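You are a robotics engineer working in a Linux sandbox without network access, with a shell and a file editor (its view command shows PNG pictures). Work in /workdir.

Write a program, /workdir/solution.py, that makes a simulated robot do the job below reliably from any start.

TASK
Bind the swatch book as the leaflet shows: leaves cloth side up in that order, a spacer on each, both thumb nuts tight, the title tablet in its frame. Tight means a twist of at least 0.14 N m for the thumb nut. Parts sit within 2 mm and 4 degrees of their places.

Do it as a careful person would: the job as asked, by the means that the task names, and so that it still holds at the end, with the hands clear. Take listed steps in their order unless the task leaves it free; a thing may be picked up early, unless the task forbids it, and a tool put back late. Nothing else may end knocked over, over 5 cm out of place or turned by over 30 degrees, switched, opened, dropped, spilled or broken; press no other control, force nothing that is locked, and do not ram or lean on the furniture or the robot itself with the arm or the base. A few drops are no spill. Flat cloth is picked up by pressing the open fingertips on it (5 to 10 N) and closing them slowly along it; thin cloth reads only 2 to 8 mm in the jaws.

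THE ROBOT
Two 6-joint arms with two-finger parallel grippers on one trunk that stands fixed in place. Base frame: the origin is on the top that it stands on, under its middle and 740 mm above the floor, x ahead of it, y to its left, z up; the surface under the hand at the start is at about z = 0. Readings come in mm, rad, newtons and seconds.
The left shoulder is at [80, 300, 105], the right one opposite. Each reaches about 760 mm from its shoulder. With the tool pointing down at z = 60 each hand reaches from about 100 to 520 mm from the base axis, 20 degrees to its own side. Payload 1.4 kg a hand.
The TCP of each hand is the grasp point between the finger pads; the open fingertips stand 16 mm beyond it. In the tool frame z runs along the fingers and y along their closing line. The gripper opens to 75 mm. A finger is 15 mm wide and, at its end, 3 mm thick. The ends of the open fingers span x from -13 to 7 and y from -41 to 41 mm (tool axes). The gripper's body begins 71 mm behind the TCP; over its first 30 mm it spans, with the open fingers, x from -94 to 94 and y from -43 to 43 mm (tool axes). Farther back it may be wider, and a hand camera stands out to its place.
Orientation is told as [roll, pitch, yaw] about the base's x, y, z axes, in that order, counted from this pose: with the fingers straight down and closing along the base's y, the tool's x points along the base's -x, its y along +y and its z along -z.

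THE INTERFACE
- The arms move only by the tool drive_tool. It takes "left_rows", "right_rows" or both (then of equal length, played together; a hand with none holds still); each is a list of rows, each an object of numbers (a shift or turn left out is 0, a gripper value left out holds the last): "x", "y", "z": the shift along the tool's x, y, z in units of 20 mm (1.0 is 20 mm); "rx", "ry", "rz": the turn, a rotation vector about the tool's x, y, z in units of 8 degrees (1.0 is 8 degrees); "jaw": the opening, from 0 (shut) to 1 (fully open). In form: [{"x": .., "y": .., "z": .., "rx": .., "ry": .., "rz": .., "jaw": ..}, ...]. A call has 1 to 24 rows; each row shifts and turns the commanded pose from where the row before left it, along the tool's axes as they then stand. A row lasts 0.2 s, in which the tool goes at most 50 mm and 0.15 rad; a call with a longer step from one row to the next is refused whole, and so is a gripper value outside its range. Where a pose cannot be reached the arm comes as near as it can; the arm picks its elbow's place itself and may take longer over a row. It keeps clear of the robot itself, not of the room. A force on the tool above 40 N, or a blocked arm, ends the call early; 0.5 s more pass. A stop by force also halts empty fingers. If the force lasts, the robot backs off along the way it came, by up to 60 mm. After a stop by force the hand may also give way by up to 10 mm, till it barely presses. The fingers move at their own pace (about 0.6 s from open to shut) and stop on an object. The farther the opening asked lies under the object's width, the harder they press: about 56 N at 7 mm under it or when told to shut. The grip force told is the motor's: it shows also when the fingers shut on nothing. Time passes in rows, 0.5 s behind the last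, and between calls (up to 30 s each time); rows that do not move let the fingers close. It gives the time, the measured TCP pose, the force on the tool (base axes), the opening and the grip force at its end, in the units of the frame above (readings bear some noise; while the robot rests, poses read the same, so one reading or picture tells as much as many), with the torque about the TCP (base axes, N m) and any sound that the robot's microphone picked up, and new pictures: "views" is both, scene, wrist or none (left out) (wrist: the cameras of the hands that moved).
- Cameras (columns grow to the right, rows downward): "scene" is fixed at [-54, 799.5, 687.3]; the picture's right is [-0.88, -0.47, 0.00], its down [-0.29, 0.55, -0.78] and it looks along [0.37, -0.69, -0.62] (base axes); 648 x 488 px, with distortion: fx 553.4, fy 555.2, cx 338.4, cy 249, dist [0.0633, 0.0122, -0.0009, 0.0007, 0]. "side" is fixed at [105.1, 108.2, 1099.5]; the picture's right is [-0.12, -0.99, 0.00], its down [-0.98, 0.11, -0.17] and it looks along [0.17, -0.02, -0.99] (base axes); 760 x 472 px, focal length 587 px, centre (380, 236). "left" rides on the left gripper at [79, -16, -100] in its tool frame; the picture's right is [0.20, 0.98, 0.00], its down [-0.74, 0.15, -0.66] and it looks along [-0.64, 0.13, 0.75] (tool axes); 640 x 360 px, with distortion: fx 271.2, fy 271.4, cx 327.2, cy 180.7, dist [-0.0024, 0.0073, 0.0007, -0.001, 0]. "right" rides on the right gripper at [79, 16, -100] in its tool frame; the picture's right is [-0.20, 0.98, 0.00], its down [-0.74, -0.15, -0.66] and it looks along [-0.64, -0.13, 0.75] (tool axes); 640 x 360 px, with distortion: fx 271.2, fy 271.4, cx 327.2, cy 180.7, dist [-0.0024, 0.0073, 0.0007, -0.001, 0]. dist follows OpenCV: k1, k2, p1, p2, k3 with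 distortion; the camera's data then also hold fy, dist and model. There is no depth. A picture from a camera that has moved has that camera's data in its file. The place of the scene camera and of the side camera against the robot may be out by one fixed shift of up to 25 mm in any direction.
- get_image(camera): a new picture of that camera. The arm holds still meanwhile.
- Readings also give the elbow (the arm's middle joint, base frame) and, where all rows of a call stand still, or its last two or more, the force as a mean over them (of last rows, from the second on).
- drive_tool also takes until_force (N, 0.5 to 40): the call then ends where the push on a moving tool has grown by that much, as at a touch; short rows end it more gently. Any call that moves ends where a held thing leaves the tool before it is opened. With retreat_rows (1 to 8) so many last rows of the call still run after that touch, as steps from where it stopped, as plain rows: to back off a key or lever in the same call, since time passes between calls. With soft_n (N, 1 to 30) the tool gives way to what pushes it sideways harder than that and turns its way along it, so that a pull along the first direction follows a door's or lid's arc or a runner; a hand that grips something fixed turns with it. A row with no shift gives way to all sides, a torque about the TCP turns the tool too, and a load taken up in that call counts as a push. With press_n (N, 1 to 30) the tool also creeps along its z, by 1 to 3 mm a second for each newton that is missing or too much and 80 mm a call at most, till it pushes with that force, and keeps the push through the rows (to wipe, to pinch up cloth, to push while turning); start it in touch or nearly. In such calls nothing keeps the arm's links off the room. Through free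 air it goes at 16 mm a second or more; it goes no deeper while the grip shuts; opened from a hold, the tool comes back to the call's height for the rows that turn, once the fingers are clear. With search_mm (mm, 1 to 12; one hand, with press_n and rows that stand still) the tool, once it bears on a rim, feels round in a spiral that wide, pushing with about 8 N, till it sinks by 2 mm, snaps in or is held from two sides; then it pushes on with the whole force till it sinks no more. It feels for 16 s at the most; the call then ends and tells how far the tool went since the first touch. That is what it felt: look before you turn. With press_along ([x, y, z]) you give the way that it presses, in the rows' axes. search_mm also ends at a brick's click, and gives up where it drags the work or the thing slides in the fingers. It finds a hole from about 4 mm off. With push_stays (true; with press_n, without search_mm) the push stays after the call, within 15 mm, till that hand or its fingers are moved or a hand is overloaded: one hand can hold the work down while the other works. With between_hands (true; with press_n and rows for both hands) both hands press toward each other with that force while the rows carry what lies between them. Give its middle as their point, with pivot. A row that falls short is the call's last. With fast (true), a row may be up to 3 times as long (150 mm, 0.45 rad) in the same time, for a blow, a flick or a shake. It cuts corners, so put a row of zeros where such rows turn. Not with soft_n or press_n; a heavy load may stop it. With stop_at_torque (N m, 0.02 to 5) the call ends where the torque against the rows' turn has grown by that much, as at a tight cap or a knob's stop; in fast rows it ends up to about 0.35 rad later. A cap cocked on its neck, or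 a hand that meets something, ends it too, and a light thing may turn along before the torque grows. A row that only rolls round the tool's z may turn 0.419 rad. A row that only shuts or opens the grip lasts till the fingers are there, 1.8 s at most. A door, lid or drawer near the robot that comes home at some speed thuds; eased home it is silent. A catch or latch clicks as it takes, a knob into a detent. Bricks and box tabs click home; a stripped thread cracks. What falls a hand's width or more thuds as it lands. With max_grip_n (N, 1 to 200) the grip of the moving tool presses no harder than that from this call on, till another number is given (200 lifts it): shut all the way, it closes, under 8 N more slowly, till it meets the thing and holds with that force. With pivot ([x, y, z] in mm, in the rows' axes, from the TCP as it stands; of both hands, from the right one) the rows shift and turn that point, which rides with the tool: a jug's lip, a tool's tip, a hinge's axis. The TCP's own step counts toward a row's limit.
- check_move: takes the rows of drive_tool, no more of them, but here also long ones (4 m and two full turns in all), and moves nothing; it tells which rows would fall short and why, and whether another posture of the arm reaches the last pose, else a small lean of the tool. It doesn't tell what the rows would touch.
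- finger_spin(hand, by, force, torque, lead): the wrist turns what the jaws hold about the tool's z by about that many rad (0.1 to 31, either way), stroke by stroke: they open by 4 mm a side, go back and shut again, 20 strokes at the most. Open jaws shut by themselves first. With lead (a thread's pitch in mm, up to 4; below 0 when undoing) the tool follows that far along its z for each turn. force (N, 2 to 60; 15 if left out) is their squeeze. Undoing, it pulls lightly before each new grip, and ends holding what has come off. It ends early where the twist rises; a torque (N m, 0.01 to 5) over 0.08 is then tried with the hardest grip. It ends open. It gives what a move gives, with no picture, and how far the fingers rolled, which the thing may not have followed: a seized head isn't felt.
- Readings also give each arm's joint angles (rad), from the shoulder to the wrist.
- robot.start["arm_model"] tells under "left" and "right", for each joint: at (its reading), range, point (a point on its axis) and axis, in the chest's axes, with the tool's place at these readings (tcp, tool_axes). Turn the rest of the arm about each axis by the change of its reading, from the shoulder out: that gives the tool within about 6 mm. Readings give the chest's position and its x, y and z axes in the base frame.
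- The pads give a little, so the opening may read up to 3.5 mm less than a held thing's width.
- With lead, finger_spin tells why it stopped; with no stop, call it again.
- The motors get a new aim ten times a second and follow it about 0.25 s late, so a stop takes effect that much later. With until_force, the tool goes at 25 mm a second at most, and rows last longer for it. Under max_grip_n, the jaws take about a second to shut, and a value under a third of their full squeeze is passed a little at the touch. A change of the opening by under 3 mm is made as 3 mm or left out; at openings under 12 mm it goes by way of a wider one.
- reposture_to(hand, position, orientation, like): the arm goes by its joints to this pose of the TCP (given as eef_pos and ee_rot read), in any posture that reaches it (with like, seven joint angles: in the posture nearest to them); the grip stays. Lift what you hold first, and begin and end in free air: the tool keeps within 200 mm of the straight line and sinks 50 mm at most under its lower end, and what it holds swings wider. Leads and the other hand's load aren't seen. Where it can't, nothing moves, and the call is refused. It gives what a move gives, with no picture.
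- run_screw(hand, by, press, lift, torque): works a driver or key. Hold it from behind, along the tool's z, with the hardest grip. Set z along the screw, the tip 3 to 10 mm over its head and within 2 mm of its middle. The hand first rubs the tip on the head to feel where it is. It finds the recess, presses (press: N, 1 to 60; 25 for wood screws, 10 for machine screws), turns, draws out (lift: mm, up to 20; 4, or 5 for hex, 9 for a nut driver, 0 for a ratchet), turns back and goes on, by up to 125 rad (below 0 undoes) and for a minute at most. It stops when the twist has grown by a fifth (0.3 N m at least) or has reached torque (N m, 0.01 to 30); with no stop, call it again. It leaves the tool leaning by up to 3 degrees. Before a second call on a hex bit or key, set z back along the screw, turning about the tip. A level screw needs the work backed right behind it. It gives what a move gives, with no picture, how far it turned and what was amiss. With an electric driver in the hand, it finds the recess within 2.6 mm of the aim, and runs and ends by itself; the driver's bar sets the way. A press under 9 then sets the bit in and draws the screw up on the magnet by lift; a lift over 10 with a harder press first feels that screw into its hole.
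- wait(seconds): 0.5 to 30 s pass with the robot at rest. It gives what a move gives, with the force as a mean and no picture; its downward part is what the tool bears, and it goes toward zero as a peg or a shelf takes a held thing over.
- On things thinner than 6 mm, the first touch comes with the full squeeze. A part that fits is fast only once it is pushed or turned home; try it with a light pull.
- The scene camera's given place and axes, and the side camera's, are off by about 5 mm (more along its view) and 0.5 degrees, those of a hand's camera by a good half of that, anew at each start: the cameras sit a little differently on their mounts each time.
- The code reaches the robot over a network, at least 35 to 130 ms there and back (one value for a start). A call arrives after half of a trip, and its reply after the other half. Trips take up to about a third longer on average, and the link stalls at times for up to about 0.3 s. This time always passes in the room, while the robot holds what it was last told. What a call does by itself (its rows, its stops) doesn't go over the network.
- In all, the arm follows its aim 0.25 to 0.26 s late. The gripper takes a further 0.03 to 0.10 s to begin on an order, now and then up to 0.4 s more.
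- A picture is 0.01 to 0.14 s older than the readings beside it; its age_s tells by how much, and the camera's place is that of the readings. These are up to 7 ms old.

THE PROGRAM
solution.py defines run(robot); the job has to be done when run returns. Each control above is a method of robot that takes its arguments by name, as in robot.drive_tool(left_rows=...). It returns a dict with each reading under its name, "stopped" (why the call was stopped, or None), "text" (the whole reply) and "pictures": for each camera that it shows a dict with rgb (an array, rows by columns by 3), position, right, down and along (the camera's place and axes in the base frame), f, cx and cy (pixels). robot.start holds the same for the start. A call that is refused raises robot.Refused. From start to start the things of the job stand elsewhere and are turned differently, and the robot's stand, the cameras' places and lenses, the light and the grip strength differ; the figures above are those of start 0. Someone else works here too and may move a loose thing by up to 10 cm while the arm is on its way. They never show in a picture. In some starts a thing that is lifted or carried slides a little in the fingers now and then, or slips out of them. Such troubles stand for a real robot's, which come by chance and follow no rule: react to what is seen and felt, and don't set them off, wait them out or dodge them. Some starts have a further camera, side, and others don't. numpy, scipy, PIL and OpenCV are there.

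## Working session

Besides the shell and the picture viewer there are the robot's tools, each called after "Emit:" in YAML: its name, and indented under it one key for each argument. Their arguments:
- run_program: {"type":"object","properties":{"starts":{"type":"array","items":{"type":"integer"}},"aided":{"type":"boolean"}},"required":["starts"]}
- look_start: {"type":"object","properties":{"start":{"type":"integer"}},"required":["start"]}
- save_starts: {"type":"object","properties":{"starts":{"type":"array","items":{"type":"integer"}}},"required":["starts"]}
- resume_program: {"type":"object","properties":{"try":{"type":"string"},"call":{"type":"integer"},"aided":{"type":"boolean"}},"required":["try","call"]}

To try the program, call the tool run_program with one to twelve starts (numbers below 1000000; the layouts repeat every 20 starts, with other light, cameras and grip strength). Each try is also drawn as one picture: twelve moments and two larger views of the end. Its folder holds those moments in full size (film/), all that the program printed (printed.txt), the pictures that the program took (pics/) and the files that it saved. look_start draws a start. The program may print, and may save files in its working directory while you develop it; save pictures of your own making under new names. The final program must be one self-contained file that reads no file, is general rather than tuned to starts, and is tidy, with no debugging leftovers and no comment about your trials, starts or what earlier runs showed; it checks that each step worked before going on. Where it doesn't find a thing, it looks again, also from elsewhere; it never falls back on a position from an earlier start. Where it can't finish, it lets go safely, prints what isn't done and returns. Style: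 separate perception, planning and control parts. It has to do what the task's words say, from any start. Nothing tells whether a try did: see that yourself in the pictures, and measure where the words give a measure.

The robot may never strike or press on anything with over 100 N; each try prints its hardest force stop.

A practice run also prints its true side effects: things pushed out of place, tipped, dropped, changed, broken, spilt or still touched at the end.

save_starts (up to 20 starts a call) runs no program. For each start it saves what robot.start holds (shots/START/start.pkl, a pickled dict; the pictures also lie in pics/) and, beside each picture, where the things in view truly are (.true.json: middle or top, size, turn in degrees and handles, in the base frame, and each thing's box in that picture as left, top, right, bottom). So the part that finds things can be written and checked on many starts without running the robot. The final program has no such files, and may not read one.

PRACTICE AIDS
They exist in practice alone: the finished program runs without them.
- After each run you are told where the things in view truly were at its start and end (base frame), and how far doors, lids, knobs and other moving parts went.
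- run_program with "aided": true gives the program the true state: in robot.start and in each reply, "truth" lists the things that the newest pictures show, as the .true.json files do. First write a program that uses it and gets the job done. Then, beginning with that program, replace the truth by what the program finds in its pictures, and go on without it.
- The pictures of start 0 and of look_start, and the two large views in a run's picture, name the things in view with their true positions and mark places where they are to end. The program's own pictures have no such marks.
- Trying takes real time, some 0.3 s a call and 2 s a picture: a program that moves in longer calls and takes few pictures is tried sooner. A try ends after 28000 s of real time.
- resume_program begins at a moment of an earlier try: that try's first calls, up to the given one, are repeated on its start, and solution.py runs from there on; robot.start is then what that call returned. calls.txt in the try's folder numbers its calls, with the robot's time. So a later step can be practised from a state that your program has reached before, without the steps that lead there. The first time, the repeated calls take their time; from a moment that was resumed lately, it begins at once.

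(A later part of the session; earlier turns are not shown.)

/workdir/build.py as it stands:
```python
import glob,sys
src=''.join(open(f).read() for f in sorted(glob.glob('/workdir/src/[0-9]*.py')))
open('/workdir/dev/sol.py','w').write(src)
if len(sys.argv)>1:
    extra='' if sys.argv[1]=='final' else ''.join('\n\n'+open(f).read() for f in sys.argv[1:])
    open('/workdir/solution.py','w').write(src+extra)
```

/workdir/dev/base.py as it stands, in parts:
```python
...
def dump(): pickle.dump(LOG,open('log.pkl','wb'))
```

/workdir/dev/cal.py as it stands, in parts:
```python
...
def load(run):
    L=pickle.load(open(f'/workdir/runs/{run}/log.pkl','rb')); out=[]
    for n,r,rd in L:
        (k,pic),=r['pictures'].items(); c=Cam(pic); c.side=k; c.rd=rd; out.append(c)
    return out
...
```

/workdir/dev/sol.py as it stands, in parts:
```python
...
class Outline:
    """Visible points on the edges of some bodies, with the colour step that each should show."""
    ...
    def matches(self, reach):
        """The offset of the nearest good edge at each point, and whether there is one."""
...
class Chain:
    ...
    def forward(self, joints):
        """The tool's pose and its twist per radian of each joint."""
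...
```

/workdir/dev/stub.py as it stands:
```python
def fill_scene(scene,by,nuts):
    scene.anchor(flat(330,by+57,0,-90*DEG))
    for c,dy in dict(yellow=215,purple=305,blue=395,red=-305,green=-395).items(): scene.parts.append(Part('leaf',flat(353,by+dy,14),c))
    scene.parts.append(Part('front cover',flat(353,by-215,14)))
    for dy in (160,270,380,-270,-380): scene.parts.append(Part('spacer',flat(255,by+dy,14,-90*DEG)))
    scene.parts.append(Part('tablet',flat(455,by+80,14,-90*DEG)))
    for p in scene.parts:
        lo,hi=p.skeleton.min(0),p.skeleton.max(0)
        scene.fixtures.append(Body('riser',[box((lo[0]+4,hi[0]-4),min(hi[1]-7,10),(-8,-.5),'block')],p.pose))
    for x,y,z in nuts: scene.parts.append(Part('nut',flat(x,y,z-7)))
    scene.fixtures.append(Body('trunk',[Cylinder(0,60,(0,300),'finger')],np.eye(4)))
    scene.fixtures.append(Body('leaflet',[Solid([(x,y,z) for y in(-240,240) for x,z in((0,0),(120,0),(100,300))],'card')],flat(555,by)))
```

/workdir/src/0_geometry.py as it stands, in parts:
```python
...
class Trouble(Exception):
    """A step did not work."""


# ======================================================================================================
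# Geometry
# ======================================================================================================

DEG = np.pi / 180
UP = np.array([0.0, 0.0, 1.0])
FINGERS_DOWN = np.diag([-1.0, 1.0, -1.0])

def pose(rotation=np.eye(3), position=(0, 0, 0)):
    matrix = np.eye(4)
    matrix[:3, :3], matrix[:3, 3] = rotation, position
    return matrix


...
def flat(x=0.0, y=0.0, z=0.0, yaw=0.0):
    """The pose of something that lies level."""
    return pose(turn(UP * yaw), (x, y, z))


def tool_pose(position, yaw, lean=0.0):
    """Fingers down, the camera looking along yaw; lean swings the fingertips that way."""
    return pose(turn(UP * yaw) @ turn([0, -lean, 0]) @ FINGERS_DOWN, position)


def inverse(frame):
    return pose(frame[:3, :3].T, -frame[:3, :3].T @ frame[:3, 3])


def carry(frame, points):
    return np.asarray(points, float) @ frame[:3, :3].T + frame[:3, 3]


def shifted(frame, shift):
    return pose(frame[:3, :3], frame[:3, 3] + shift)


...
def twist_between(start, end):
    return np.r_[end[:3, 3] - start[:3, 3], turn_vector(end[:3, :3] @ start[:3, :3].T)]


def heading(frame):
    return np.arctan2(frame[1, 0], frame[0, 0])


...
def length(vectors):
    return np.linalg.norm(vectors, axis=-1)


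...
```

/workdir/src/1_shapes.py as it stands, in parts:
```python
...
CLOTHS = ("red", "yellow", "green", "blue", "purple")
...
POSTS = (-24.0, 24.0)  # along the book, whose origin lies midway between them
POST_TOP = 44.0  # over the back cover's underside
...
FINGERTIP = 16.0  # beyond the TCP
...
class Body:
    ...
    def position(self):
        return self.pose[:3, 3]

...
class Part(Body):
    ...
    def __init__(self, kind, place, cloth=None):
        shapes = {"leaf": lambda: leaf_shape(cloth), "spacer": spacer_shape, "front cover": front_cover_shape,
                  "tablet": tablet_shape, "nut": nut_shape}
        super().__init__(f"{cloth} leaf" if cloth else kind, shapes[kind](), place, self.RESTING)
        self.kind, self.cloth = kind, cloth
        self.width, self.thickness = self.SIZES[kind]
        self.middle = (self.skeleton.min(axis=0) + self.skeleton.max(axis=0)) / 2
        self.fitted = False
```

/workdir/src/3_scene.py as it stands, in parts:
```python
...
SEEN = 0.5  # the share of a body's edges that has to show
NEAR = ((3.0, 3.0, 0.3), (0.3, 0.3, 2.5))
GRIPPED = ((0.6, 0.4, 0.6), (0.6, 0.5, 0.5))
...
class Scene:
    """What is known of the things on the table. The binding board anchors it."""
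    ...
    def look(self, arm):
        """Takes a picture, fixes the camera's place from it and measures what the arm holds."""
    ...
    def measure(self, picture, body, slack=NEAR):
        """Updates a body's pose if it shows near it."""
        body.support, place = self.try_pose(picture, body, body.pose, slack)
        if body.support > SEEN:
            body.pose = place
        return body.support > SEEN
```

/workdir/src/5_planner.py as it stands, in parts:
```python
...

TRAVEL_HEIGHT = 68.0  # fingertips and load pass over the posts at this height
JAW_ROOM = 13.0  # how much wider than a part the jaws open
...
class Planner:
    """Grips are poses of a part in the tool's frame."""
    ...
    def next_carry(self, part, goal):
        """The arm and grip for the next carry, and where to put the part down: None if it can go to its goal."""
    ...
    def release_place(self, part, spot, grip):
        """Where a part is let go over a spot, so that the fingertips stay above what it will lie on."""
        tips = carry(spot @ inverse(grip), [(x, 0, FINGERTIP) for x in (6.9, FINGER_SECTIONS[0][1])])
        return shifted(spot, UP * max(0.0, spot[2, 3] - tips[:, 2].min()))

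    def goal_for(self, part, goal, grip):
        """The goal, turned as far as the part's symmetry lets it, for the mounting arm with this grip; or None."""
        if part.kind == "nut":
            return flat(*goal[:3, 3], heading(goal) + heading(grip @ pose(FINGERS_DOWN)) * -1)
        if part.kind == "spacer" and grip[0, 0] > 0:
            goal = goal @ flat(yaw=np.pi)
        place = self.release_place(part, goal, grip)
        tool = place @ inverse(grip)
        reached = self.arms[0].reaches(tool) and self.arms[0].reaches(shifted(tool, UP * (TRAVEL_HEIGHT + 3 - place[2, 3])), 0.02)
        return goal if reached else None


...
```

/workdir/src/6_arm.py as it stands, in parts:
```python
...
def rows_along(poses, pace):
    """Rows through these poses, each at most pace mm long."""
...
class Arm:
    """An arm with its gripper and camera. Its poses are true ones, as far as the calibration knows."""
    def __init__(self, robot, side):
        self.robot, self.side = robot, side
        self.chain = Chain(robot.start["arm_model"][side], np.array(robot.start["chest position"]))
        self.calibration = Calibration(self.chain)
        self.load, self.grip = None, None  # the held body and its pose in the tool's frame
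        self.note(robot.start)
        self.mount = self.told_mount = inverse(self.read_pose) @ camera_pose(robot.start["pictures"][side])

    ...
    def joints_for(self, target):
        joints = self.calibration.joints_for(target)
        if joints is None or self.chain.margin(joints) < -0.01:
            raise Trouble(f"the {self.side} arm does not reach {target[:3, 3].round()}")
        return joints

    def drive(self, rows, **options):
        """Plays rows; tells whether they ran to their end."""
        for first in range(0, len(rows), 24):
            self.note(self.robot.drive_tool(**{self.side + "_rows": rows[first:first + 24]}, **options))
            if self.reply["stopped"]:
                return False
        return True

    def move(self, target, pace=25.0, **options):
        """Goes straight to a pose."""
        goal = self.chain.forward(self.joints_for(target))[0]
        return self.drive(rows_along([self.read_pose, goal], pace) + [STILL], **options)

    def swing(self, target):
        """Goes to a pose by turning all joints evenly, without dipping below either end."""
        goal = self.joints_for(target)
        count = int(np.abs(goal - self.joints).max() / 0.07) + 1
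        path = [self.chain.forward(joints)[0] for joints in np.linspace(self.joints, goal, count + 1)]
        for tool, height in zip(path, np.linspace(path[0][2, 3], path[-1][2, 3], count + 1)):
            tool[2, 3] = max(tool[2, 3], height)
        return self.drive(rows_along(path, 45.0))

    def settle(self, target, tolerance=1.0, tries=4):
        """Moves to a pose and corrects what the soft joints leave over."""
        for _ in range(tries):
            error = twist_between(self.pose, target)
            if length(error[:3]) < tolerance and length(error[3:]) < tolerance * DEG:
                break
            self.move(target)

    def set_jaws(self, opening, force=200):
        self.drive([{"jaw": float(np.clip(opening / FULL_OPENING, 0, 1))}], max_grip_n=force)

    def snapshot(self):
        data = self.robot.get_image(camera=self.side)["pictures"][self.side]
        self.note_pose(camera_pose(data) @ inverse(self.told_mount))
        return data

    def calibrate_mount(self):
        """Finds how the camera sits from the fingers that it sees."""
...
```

View /workdir/v/a.png

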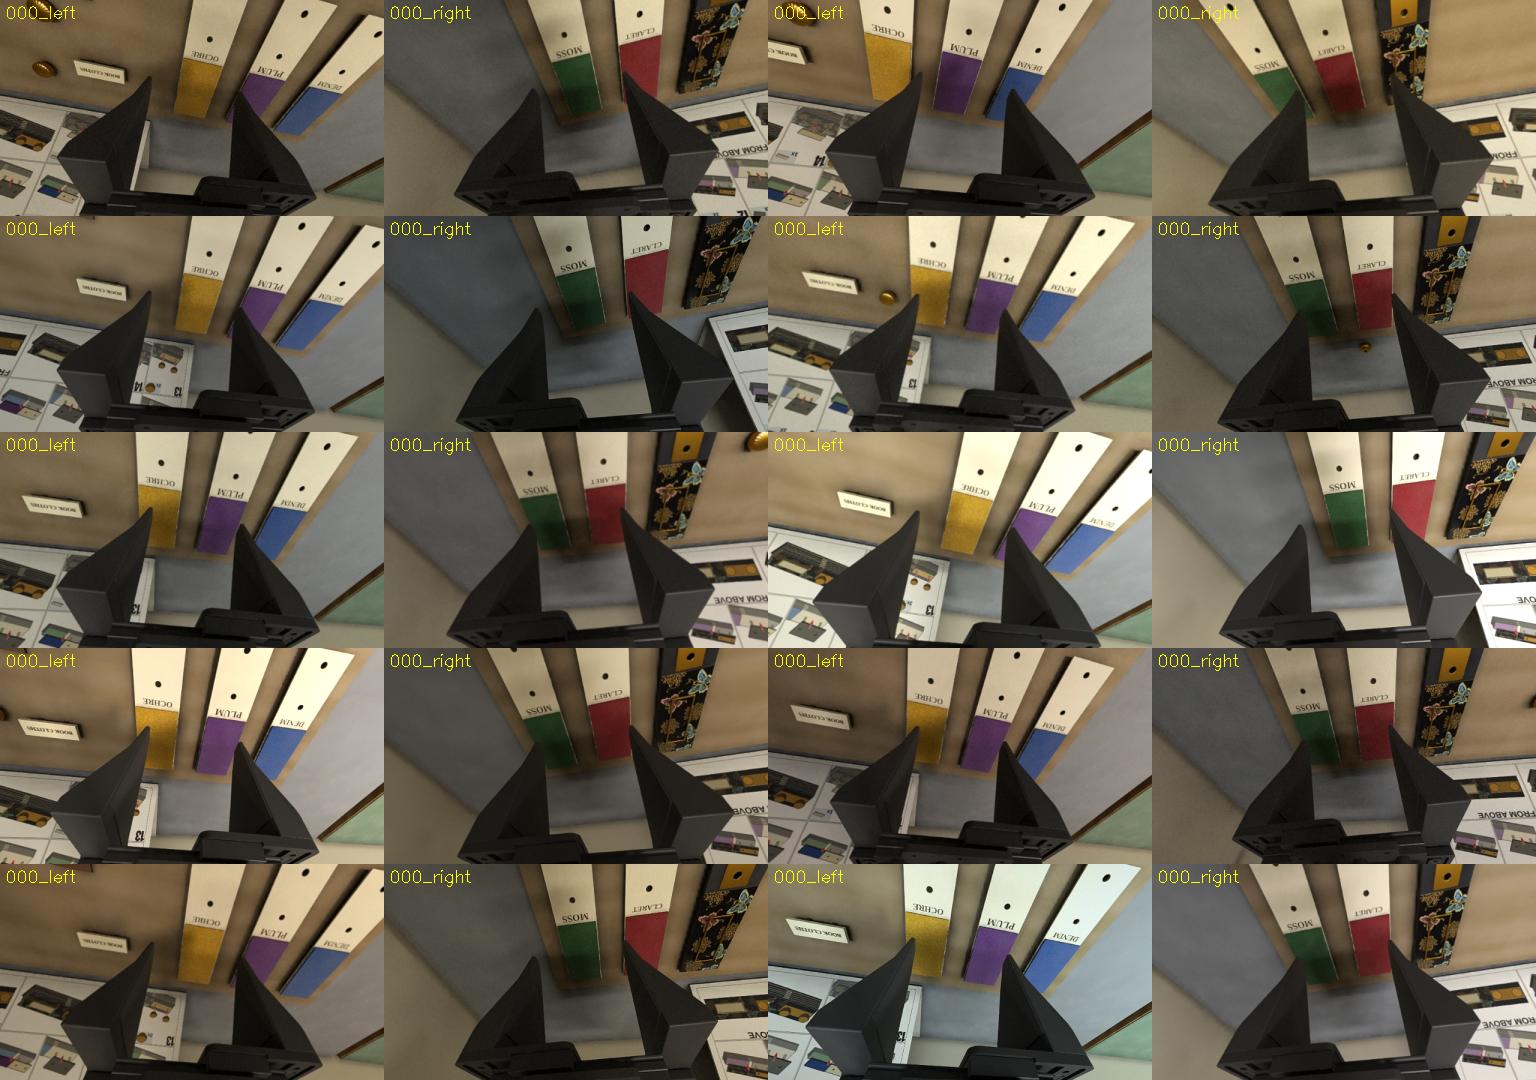

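```bash
cd /workdir && python - <<'E'
import re
p='src/6_arm.py';s=open(p).read()
s=s.replace('''        self.load, self.grip = None, None  # the held body and its pose in the tool's frame
''','''        self.load, self.grip = None, None  # the held body and its pose in the tool's frame
        self.bite = 0.0  # the opening at which the jaws took it
''')
s=s.replace('''            if self.reply["stopped"]:
                return False
        return True
''','''            if self.load and self.opening < self.bite - 6:
                raise Lost(self.forget_load(), "slipped out of the fingers")
            if self.reply["stopped"]:
                return False
        return True
''')
a=s.index('    def swing(');b=s.index('    def settle(')
s=s[:a]+'''    def lifted(self, tool, height):
        """A pose, raised till fingertips and load are above a height."""
        points = [(x, y, FINGERTIP) for x in (-13, 7) for y in (-41, 41)]
        points = np.vstack([points, carry(self.grip, self.load.skeleton)]) if self.load else points
        return shifted(tool, UP * max(0.0, height - carry(tool, points)[:, 2].min()))

    def swing(self, target, height):
        """Goes to a pose by turning all joints evenly, above a height."""
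        goal = self.joints_for(target)
        count = int(np.abs(goal - self.joints).max() / 0.07) + 1
        path = [self.read_pose]
        for joints in np.linspace(self.joints, goal, count + 1)[1:]:
            tool = self.calibration.tool(joints)
            path.append(shifted(self.chain.forward(joints)[0], (self.lifted(tool, height) - tool)[:3, 3]))
        return self.drive(rows_along(path, 45.0))

'''+s[b:]
s=s.replace('''    def snapshot(self):''','''    def hold(self, part):
        self.load, self.grip, self.bite = part, inverse(self.pose) @ part.pose, self.opening
        part.held = True

    def forget_load(self):
        part, self.load = self.load, None
        part.held = False
        return part

    def snapshot(self):''')
open(p,'w').write(s)
p='src/0_geometry.py';s=open(p).read()
s=s.replace('''    """A step did not work."""
''','''    """A step did not work."""


class Lost(Trouble):
    """A part is not where it was thought to be."""

    def __init__(self, part, why):
        super().__init__(f"the {part.name} {why}")
        part.found = False
''')
open(p,'w').write(s)
p='src/3_scene.py';s=open(p).read()
s=s.replace("NEAR = ((3.0, 3.0, 0.3), (0.3, 0.3, 2.5))","NEAR = ((3.0, 3.0, 0.05), (0.05, 0.05, 2.5))")
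open(p,'w').write(s)
p='src/1_shapes.py';s=open(p).read()
s=s.replace("        self.fitted = False","        self.found, self.fitted = True, False")
open(p,'w').write(s)
p='src/5_planner.py';s=open(p).read()
s=s.replace('''            return flat(*goal[:3, 3], heading(goal) + heading(grip @ pose(FINGERS_DOWN)) * -1)
''','''            reach = goal[:3, 3] - self.arms[0].chain.points[0]
            goal = flat(*goal[:3, 3], np.arctan2(reach[1], reach[0]) - heading(inverse(grip) @ pose(FINGERS_DOWN)))
''').replace("TRAVEL_HEIGHT = 68.0","TRAVEL_HEIGHT = 70.0")
open(p,'w').write(s)
E
cat > src/7_handling.py <<'E'


# ======================================================================================================
# Control: handling the parts
# ======================================================================================================

GRIP_FORCE = 35
ON_POSTS = ((0.5, 0.5, 1.5), (1.0, 1.0, 0.7))
IN_FRAME = ((1.5, 1.5, 1.5), (4.0, 2.0, 2.0))


class Handling:
    """Steps that move parts. Each checks its outcome and raises Trouble where that is wrong."""

    def __init__(self, scene, planner, arms):
        self.scene, self.planner, self.arms = scene, planner, arms

    def rise(self, arm):
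        target = arm.lifted(arm.pose, TRAVEL_HEIGHT)
        if target[2, 3] > arm.pose[2, 3] + 3:
            arm.move(target)

    def park(self, arm):
        foot = arm.chain.points[0]
        rest = tool_pose((foot[0] + 200, foot[1] + np.sign(foot[1]) * 60, 150), np.sign(foot[1]) * 0.3)
        if length(arm.pose[:3, 3] - rest[:3, 3]) > 40:
            self.rise(arm)
            arm.swing(rest, TRAVEL_HEIGHT)

    def travel(self, arm, target):
        """Goes over all that stands on the board to above a pose, the other arm out of the way."""
        for other in self.arms:
            if other is not arm:
                self.park(other)
        self.rise(arm)
        if not arm.swing(arm.lifted(target, TRAVEL_HEIGHT), TRAVEL_HEIGHT):
            raise Trouble(f"the {arm.side} arm was stopped on its way")

    def confirm(self, arm, part, slack=NEAR):
        if not self.scene.measure(self.scene.look(arm), part, slack):
            raise Lost(part, "is not where it was")

    def check_load(self, arm):
        self.scene.look(arm)
        if arm.load.support <= SEEN:
            raise Trouble(f"the {arm.load.name} does not show as it should in the fingers")

    def aim(self, arm, place, tolerance, tries=5):
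        """Brings the load to a place, looking and correcting till it is within a tolerance sideways."""
        for _ in range(tries):
            arm.move(place @ inverse(arm.grip))
            self.check_load(arm)
            error = twist_between(arm.load.pose, place)
            if max(length(error[:2]), 30 * abs(error[5]) * (arm.load.kind != "nut")) < tolerance and abs(error[2]) < 2:
                return True
        return False

    def pick(self, arm, part, grip):
        def over(height):
            return shifted(part.pose @ inverse(grip), UP * height)

        self.travel(arm, over(40))
        arm.set_jaws(part.width + JAW_ROOM)
        arm.move(over(40))
        self.confirm(arm, part)
        arm.settle(over(14), 1.5)
        self.confirm(arm, part)
        arm.settle(over(14), 1.5)
        arm.move(over(0), 8)
        arm.settle(over(0), 0.8, 2)
        self.confirm(arm, part)
        arm.set_jaws(0, GRIP_FORCE)
        if not part.width - 4 < arm.opening < part.width + 2:
            raise Trouble(f"the jaws did not close on the {part.name}")
        arm.hold(part)
        arm.move(shifted(arm.pose, UP * 20), 10)
        self.check_load(arm)

    def let_go(self, arm, place):
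        """Opens the jaws over the place where the load comes to lie, and withdraws."""
        part = arm.forget_load()
        part.pose = place
        arm.set_jaws(part.width + JAW_ROOM)
        arm.move(shifted(arm.pose, UP * 40), 15)
        return part

    def put_down(self, arm, spot):
        def over(height):
            return shifted(self.planner.release_place(arm.load, spot, arm.grip), UP * height) @ inverse(arm.grip)

        self.travel(arm, over(20))
        arm.move(over(20))
        self.check_load(arm)
        arm.move(over(5), 10)
        arm.settle(over(0.5), 1.0, 2)
        self.confirm(arm, self.let_go(arm, spot))

    def thread(self, arm, goal):
        """Slips the held part over the posts, down to its goal."""
        part = arm.load
        post_top = self.scene.back_cover.position[2] + POST_TOP

        def level(height):
            return flat(*goal[:2, 3], height, heading(goal))

        self.travel(arm, level(post_top + 12) @ inverse(arm.grip))
        self.check_load(arm)
        for _ in range(3):
            arm.move(level(post_top + 7) @ inverse(arm.grip))
            if self.aim(arm, level(post_top + 3.5), 0.7):
                bottom = self.planner.release_place(part, goal, arm.grip)[2, 3] + 1
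                arm.move(level(max(post_top - 8, bottom)) @ inverse(arm.grip), 4)
                self.check_load(arm)
                if carry(part.pose, [(x, 0, 0) for x in POSTS])[:, 2].max() < post_top - 2.5:
                    break
        else:
            raise Trouble(f"the {part.name} did not go on the posts")
        arm.move(level(bottom) @ inverse(arm.grip), 8)
        self.let_go(arm, goal)
        self.confirm(arm, part, ON_POSTS)
        if abs(part.position[2] - goal[2, 3]) > 1.5:
            raise Trouble(f"the {part.name} hangs on the posts")
        part.pose = flat(*part.position[:2], goal[2, 3], heading(part.pose))
E
cat > dev/logproxy.py <<'E'
import pickle as _pk, time as _time, traceback as _tb, sys as _sys
np.set_printoptions(precision=2,suppress=True,linewidth=220)
_LOG=dict(n=0,save=True,data=[])
class Proxy:
    def __init__(s,robot,n=0): s._r=robot; s.start=robot.start; _LOG['n']=n; s.Refused=robot.Refused
    @property
    def n(s): return _LOG['n']
    def __getattr__(s,k):
        f=getattr(s._r,k)
        def call(**kw):
            _LOG['n']+=1; r=f(**kw)
            if r.get('stopped'): print('   STOPPED',s.n,k,r['stopped'])
            if k=='finger_spin': print('   SPIN',s.n,kw,r['text'])
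            if 'sound' in r.get('text','') and k!='finger_spin': print('   SOUND',s.n,[l for l in r['text'].split('\n') if 'sound' in l])
            if r.get('truth'): _LOG['truth']=r['truth']
            _LOG['last']=r
            return r
        return call
def overlay(pic,bodies,scene=None,k=2,gamma=0.7):
    im=np.clip((pic.rgb[...,::-1]/255)**gamma*255,0,255).astype(np.uint8)
    im=cv2.resize(im,None,fx=k,fy=k,interpolation=cv2.INTER_CUBIC)
    o=Outline(pic,bodies,scene or bodies)
    if len(o.points):
        off,f=o.matches(2.0)
        for p,a,b in zip(o.pixels,off,f):
            cv2.circle(im,tuple(np.round(((p+.5)*k-.5)*16).astype(int)),16,(0,255,0) if b and abs(a)<1 else (0,255,255) if b else (0,0,255),-1,cv2.LINE_AA,4)
    return im
def tw(a,b): return twist_between(a,b)*[1,1,1,57.3,57.3,57.3]
def pz(p): return np.r_[p[:3,3],Rotation.from_matrix(p[:3,:3]).as_euler('xyz',degrees=True)].round(1)
def truth_of(body):
    T=_LOG.get('truth') or []
    T=T.get('things',T) if isinstance(T,dict) else T
    mid=carry(body.pose,body.middle) if hasattr(body,'middle') else body.position
    T=[t for t in T if body.name.split()[0] in t['name'] and 'centre' in t]
    if not T: return ''
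    t=min(T,key=lambda t:length(np.array(t['centre'])-mid));return 'mid %s TRUE %s yaw %s tilt %s'%(mid.round(1),t['centre'],t['yaw'],t['tilt'])
def _wrap(cls,name,after):
    f=getattr(cls,name)
    def g(self,*a,**k): return after(f,self,*a,**k)
    setattr(cls,name,g)
def _look(f,self,arm,*a,**k):
    before=arm.pose;g=arm.grip;t=_time.process_time();pic=f(self,arm,*a,**k);t=_time.process_time()-t
    fit=pic.fit;n=sum(fit.count.values());sup=sum(fit.count[b]*fit.support[b] for b in fit.count)/max(n,1)
    print('  look',_LOG['n'],arm.side,'tool',pz(arm.pose)[:3],'innov',tw(before,arm.pose),'n',n,'sup %.2f'%sup,'t%.1f'%t,'F',arm.reply.get(arm.side+'_contact_force'))
    if arm.load: print('      load',arm.load.name,'sup %.2f'%arm.load.support,pz(arm.load.pose),'dgrip',tw(g,arm.grip),truth_of(arm.load))
    if _LOG['save']:
        cv2.imwrite('o%03d.jpg'%_LOG['n'],overlay(pic,self.bodies),[1,80])
        _LOG['data'].append(dict(n=_LOG['n'],side=arm.side,pose=pic.pose,mount=arm.mount,opening=arm.opening,bodies=[(b.name,b.pose,b.held) for b in self.bodies]))
    return pic
_wrap(Scene,'look',_look)
def _measure(f,self,pic,body,*a,**k):
    b=body.pose;r=f(self,pic,body,*a,**k);print('      measure',body.name,'sup %.2f'%body.support,pz(body.pose),'d',tw(b,body.pose),truth_of(body));return r
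_wrap(Scene,'measure',_measure)
def _jaws(f,self,*a,**k):
    r=f(self,*a,**k)
    if a[0]==0: print('      jaws',_LOG['n'],self.opening,self.reply[self.side+'_grasp_force'])
    return r
_wrap(Arm,'set_jaws',_jaws)
for _n in ('pick','put_down','thread','screw','seat'):
    if hasattr(Handling,_n):
        def _step(f,self,arm,*a,_n=_n,**k):
            print(_LOG['n'],'==',_n,arm.side,(arm.load or a[0]).name,'t',arm.reply['t']);return f(self,arm,*a,**k)
        _wrap(Handling,_n,_step)
def save_state(obj,arms,tag=''):
    keep=[(a.robot,a.reply) for a in arms]
    for a in arms: a.robot=None;a.reply={k:v for k,v in a.reply.items() if k not in('pictures',)}
    _pk.dump((_LOG['n'],obj),open('state_%03d.pkl'%_LOG['n'],'wb'))
    for a,(r,p) in zip(arms,keep): a.robot=r;a.reply=p
    _pk.dump(_LOG['data'],open('data.pkl','wb'))
class _U(_pk.Unpickler):
    def find_class(s,m,n): return globals()[n] if m.split('.')[0] not in('numpy','builtins','copyreg','scipy','collections','_codecs') and n in globals() else super().find_class(m,n)
def load_state(path): return _U(open(path,'rb')).load()
E
cat > dev/x3.py <<'E'
def run(robot):
    T=robot.start['truth'];T=T.get('things',T) if isinstance(T,dict) else T
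    robot=Proxy(robot)
    by=[t['centre'][1] for t in T if t['name']=='binding board'][0];nuts=list({tuple(t['centre']) for t in T if t['name']=='thumb nut'})
    print(by,nuts)
    scene=Scene();fill_scene(scene,by,nuts);arms=[Arm(robot,'left'),Arm(robot,'right')];P=Planner(scene,arms);H=Handling(scene,P,arms)
    for arm,views in ((arms[1],(((330,-250,150),0),((280,-130,150),50),((300,-300,100),-20))),(arms[0],(((330,200,150),0),((300,150,150),-60),((300,380,120),20)))):
        arm.calibrate_mount()
        for p,y in views: H.travel(arm,tool_pose(p,y*DEG));scene.look(arm)
    order=[]
    for c in CLOTHS: order+=[c+' leaf','spacer']
    order+=['front cover'];h=4.5
    try:
      for name in order:
        part=max([p for p in scene.parts if p.name==name and not p.fitted],key=lambda p:p.position[1])
        goal=scene.back_cover.pose@flat(z=h)
        while not part.fitted:
            save_state(H,arms)
            arm,grip,spot=P.next_carry(part,goal)
            H.pick(arm,part,grip)
            if spot is not None: H.put_down(arm,spot)
            else: H.thread(arm,P.goal_for(part,goal,arm.grip));part.fitted=True
        h+=part.thickness
    except Exception: _tb.print_exc(file=_sys.stdout)
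    save_state(H,arms)
E
python build.py dev/logproxy.py dev/stub.py dev/x3.py && python -c "import solution"
```

```text
(no output)
```

Emit:
run_program:
  starts: [0]
  aided: true

```text
start 0: the program crashed; ended at 27 s after 22 calls; force stops 0; side effects: none; picture: runs/009_start0/film.png
truly, at the start (base frame, mm): red swatch leaf middle [410.0, -215.0, 17.0], turned 0.0 degrees; card spacer middle [255.0, 470.0, 16.0], turned -90.0 degrees; yellow swatch leaf middle [410.0, 305.0, 17.0], turned 0.0 degrees; card spacer middle [255.0, 360.0, 16.0], turned -90.0 degrees; green swatch leaf middle [410.0, -305.0, 17.0], turned 0.0 degrees; card spacer middle [255.0, 250.0, 16.0], turned -90.0 degrees; blue swatch leaf middle [410.0, 485.0, 17.0], turned 0.0 degrees; card spacer middle [255.0, -180.0, 16.0], turned -90.0 degrees; purple swatch leaf middle [410.0, 395.0, 17.0], turned 0.0 degrees; card spacer middle [255.0, -290.0, 16.0], turned -90.0 degrees; front cover middle [412.0, -125.0, 18.0], turned 0.0 degrees; title tablet middle [455.0, 170.0, 17.0], turned -90.0 degrees; thumb nut middle [472.0, 90.0, 13.0], turned 7.0 degrees; thumb nut middle [391.0, 118.0, 13.0], turned 172.0 degrees; binding board middle [370.0, 90.0, 7.0], turned -90.0 degrees; back cover middle [330.0, 88.0, 28.0], turned -90.0 degrees
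truly, at the end (base frame, mm): red swatch leaf middle [410.0, -215.0, 17.0], turned 0.0 degrees; card spacer middle [255.0, 470.0, 16.0], turned -90.0 degrees; yellow swatch leaf middle [410.0, 305.0, 17.0], turned 0.0 degrees; card spacer middle [255.0, 360.0, 16.0], turned -90.0 degrees; green swatch leaf middle [410.0, -305.0, 17.0], turned 0.0 degrees; card spacer middle [255.0, 250.0, 16.0], turned -90.0 degrees; blue swatch leaf middle [410.0, 485.0, 17.0], turned 0.0 degrees; card spacer middle [255.0, -180.0, 16.0], turned -90.0 degrees; purple swatch leaf middle [410.0, 395.0, 17.0], turned 0.0 degrees; card spacer middle [255.0, -290.0, 16.0], turned -90.0 degrees; front cover middle [412.0, -125.0, 18.0], turned 0.0 degrees; title tablet middle [455.0, 170.0, 17.0], turned -90.0 degrees; thumb nut middle [472.0, 90.0, 13.0], turned 7.0 degrees; thumb nut middle [391.0, 118.0, 13.0], turned 172.0 degrees; back cover middle [330.0, 88.0, 28.0], turned -90.0 degrees; binding board middle [370.0, 90.0, 7.0], turned -90.0 degrees
90.0 [(472.0, 90.0, 13.0), (391.0, 118.0, 13.0)]
  look 7 right tool [ 329.8 -251.3  150.9] innov [-0.88  0.26  0.41  3.21 -0.93 -1.79] n 825 sup 0.88 t0.4 F [5.2, -0.5, 2.6]
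  look 9 right tool [ 278.5 -127.7  148.8] innov [-0.84  0.73 -0.88 -0.16 -0.02 -0.09] n 964 sup 0.90 t0.3 F [-2.0, -2.0, -1.2]
  look 11 right tool [ 300.7 -300.2   99.7] innov [-0.1   1.61  0.43  0.2  -0.14  0.35] n 772 sup 0.88 t0.2 F [2.4, 1.0, 1.1]
  look 18 left tool [328.  196.4 151. ] innov [-0.61 -3.69  2.27 -2.62 -2.43  1.13] n 1270 sup 0.87 t0.6 F [-6.4, 3.6, -3.4]
  look 20 left tool [301.8 148.9 150.2] innov [ 0.2  -2.82 -0.65  0.02 -0.01  0.02] n 914 sup 0.86 t0.3 F [2.1, -2.1, 1.2]
  look 22 left tool [301.4 378.1 121. ] innov [ 0.73 -0.09 -0.08 -0.39 -0.17 -0.06] n 825 sup 0.95 t0.2 F [1.4, 0.6, 1.5]
Traceback (most recent call last):
  File "solution.py", line 1227, in run
    save_state(H,arms)
    ~~~~~~~~~~^^^^^^^^
  File "solution.py", line 1188, in save_state
    _pk.dump((_LOG['n'],obj),open('state_%03d.pkl'%_LOG['n'],'wb'))
    ~~~~~~~~^^^^^^^^^^^^^^^^^^^^^^^^^^^^^^^^^^^^^^^^^^^^^^^^^^^^^^^
_pickle.PicklingError: Can't pickle <class '<run_path>.Handling'>: import of module '<run_path>' failed
Traceback (most recent call last):
  File "solution.py", line 1234, in run
    save_state(H,arms)
    ~~~~~~~~~~^^^^^^^^
  File "solution.py", line 1188, in save_state
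    _pk.dump((_LOG['n'],obj),open('state_%03d.pkl'%_LOG['n'],'wb'))
    ~~~~~~~~^^^^^^^^^^^^^^^^^^^^^^^^^^^^^^^^^^^^^^^^^^^^^^^^^^^^^^^
_pickle.PicklingError: Can't pickle <class '<run_path>.Handling'>: import of module '<run_path>' failed
```

```bash
cd /workdir && python - <<'E'
p='dev/logproxy.py';s=open(p).read()
a=s.index('class _U(');s=s[:a]+'''import types as _ty
_m=_sys.modules['sol']=_ty.ModuleType('sol')
for _k,_v in list(globals().items()):
    if isinstance(_v,type) and _v.__module__==__name__: _v.__module__='sol';setattr(_m,_k,_v)
def load_state(path): return _pk.load(open(path,'rb'))
'''
open(p,'w').write(s)
E
python build.py dev/logproxy.py dev/stub.py dev/x3.py && python -c "import solution"
```

```text
(no output)
```

Emit:
run_program:
  starts: [0]
  aided: true

```text
start 0: the program ran to its end; ended at 378 s after 318 calls; force stops 0; side effects: sw guard3 is still touched; picture: runs/010_start0/film.png
truly, at the start (base frame, mm): red swatch leaf middle [410.0, -215.0, 17.0], turned 0.0 degrees; card spacer middle [255.0, 470.0, 16.0], turned -90.0 degrees; yellow swatch leaf middle [410.0, 305.0, 17.0], turned 0.0 degrees; card spacer middle [255.0, 360.0, 16.0], turned -90.0 degrees; green swatch leaf middle [410.0, -305.0, 17.0], turned 0.0 degrees; card spacer middle [255.0, 250.0, 16.0], turned -90.0 degrees; blue swatch leaf middle [410.0, 485.0, 17.0], turned 0.0 degrees; card spacer middle [255.0, -180.0, 16.0], turned -90.0 degrees; purple swatch leaf middle [410.0, 395.0, 17.0], turned 0.0 degrees; card spacer middle [255.0, -290.0, 16.0], turned -90.0 degrees; front cover middle [412.0, -125.0, 18.0], turned 0.0 degrees; title tablet middle [455.0, 170.0, 17.0], turned -90.0 degrees; thumb nut middle [472.0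, 90.0, 13.0], turned 7.0 degrees; thumb nut middle [391.0, 118.0, 13.0], turned 172.0 degrees; binding board middle [370.0, 90.0, 7.0], turned -90.0 degrees; back cover middle [330.0, 88.0, 28.0], turned -90.0 degrees
truly, at the end (base frame, mm): red swatch leaf middle [329.0, 90.0, 13.0], turned -90.0 degrees; card spacer middle [329.0, 148.0, 14.0], turned 90.0 degrees; yellow swatch leaf middle [329.0, 90.0, 18.0], turned -90.0 degrees; card spacer middle [329.0, 147.0, 19.0], turned -90.0 degrees; green swatch leaf middle [329.0, 90.0, 24.0], turned -90.0 degrees; card spacer middle [329.0, 147.0, 25.0], turned -90.0 degrees; blue swatch leaf middle [329.0, 91.0, 29.0], turned -90.0 degrees; card spacer middle [329.0, 147.0, 47.0], turned -89.0 degrees; purple swatch leaf middle [410.0, 395.0, 17.0], turned 0.0 degrees; card spacer middle [255.0, -290.0, 16.0], turned -90.0 degrees; front cover middle [412.0, -125.0, 18.0], turned 0.0 degrees; title tablet middle [455.0, 170.0, 17.0], turned -90.0 degrees; thumb nut middle [472.0, 90.0, 13.0], turned 7.0 degrees; thumb nut middle [391.0, 118.0, 13.0], turned 172.0 degrees; back cover middle [329.0, 88.0, 28.0], turned -90.0 degrees; binding board middle [370.0, 90.0, 7.0], turned -90.0 degrees
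 15.5] TRUE [255.0, -180.0, 16.0] yaw -90.0 tilt 0
      jaws 306 53.1 33.1
  look 308 left tool [ 254.  -179.6   48. ] innov [ 0.33  0.21 -0.46  0.17  0.04 -0.  ] n 334 sup 0.87 t0.3 F [-1.1, 1.8, -0.8]
      load spacer sup 0.65 [ 253.7 -178.8   33.1   -0.2    0.3  -90.1] dgrip [-0.67  0.24 -1.21  0.17  0.13  0.12] mid [ 253.7 -178.8   34.6] TRUE [254.0, -180.0, 35.0] yaw -90.0 tilt 0
308 == thread left spacer t 364.7
  look 311 left tool [330.5 145.3  87.6] innov [-0.38  0.32  0.88  0.22  0.03 -0.18] n 614 sup 0.90 t0.7 F [5.9, -2.9, 1.9]
      load spacer sup 0.51 [329.8 145.4  73.6  -0.5   1.7 -90.3] dgrip [-0.93 -0.43 -0.32  0.43  0.91 -0.16] mid [329.8 145.4  75.1] TRUE [330.0, 144.0, 75.0] yaw -90.0 tilt 1
  look 314 left tool [330.8 147.3  66.6] innov [ 0.42  0.51 -0.28  0.05  0.   -0.  ] n 801 sup 0.91 t0.6 F [1.3, -1.2, 0.3]
      load spacer sup 0.54 [330.8 146.5  52.1  -0.3  -0.3 -90.3] dgrip [-0.37  0.47  0.58  0.62 -0.17  0.33] mid [330.8 146.5  53.6] TRUE [331.0, 146.0, 54.0] yaw -90.0 tilt 1
  look 316 left tool [330.  148.2  68. ] innov [ 0.3   0.42 -0.05  0.14  0.06  0.02] n 801 sup 0.89 t0.6 F [1.3, 0.8, 0.4]
      load spacer sup 0.57 [330.  147.4  53.5  -0.2  -0.1 -89.9] dgrip [-0.09 -0.    0.1   0.16 -0.09  0.03] mid [330.  147.4  55. ] TRUE [330.0, 147.0, 55.0] yaw -89.0 tilt 1
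  look 318 left tool [329.2 148.1  59.3] innov [ 0.55  0.56 -0.25  0.06  0.08 -0.01] n 821 sup 0.89 t0.6 F [0.0, 0.9, 2.1]
      load spacer sup 0.44 [329.4 147.2  44.7   0.2  -0.3 -89.9] dgrip [ 0. -0.  0. -0. -0. -0.] mid [329.4 147.3  46.2] TRUE [329.0, 147.0, 47.0] yaw -89.0 tilt 2
Traceback (most recent call last):
  File "solution.py", line 1233, in run
    else: H.thread(arm,P.goal_for(part,goal,arm.grip));part.fitted=True
          ~~~~~~~~^^^^^^^^^^^^^^^^^^^^^^^^^^^^^^^^^^^^
  File "solution.py", line 1160, in g
    def g(self,*a,**k): return after(f,self,*a,**k)
                               ~~~~~^^^^^^^^^^^^^^^
  File "solution.py", line 1183, in _step
    print(_LOG['n'],'==',_n,arm.side,(arm.load or a[0]).name,'t',arm.reply['t']);return f(self,arm,*a,**k)
                                                                                        ~^^^^^^^^^^^^^^^^^
  File "solution.py", line 1109, in thread
    self.check_load(arm)
    ~~~~~~~~~~~~~~~^^^^^
  File "solution.py", line 1042, in check_load
    raise Trouble(f"the {arm.load.name} does not show as it should in the fingers")
sol.Trouble: the spacer does not show as it should in the fingers
```

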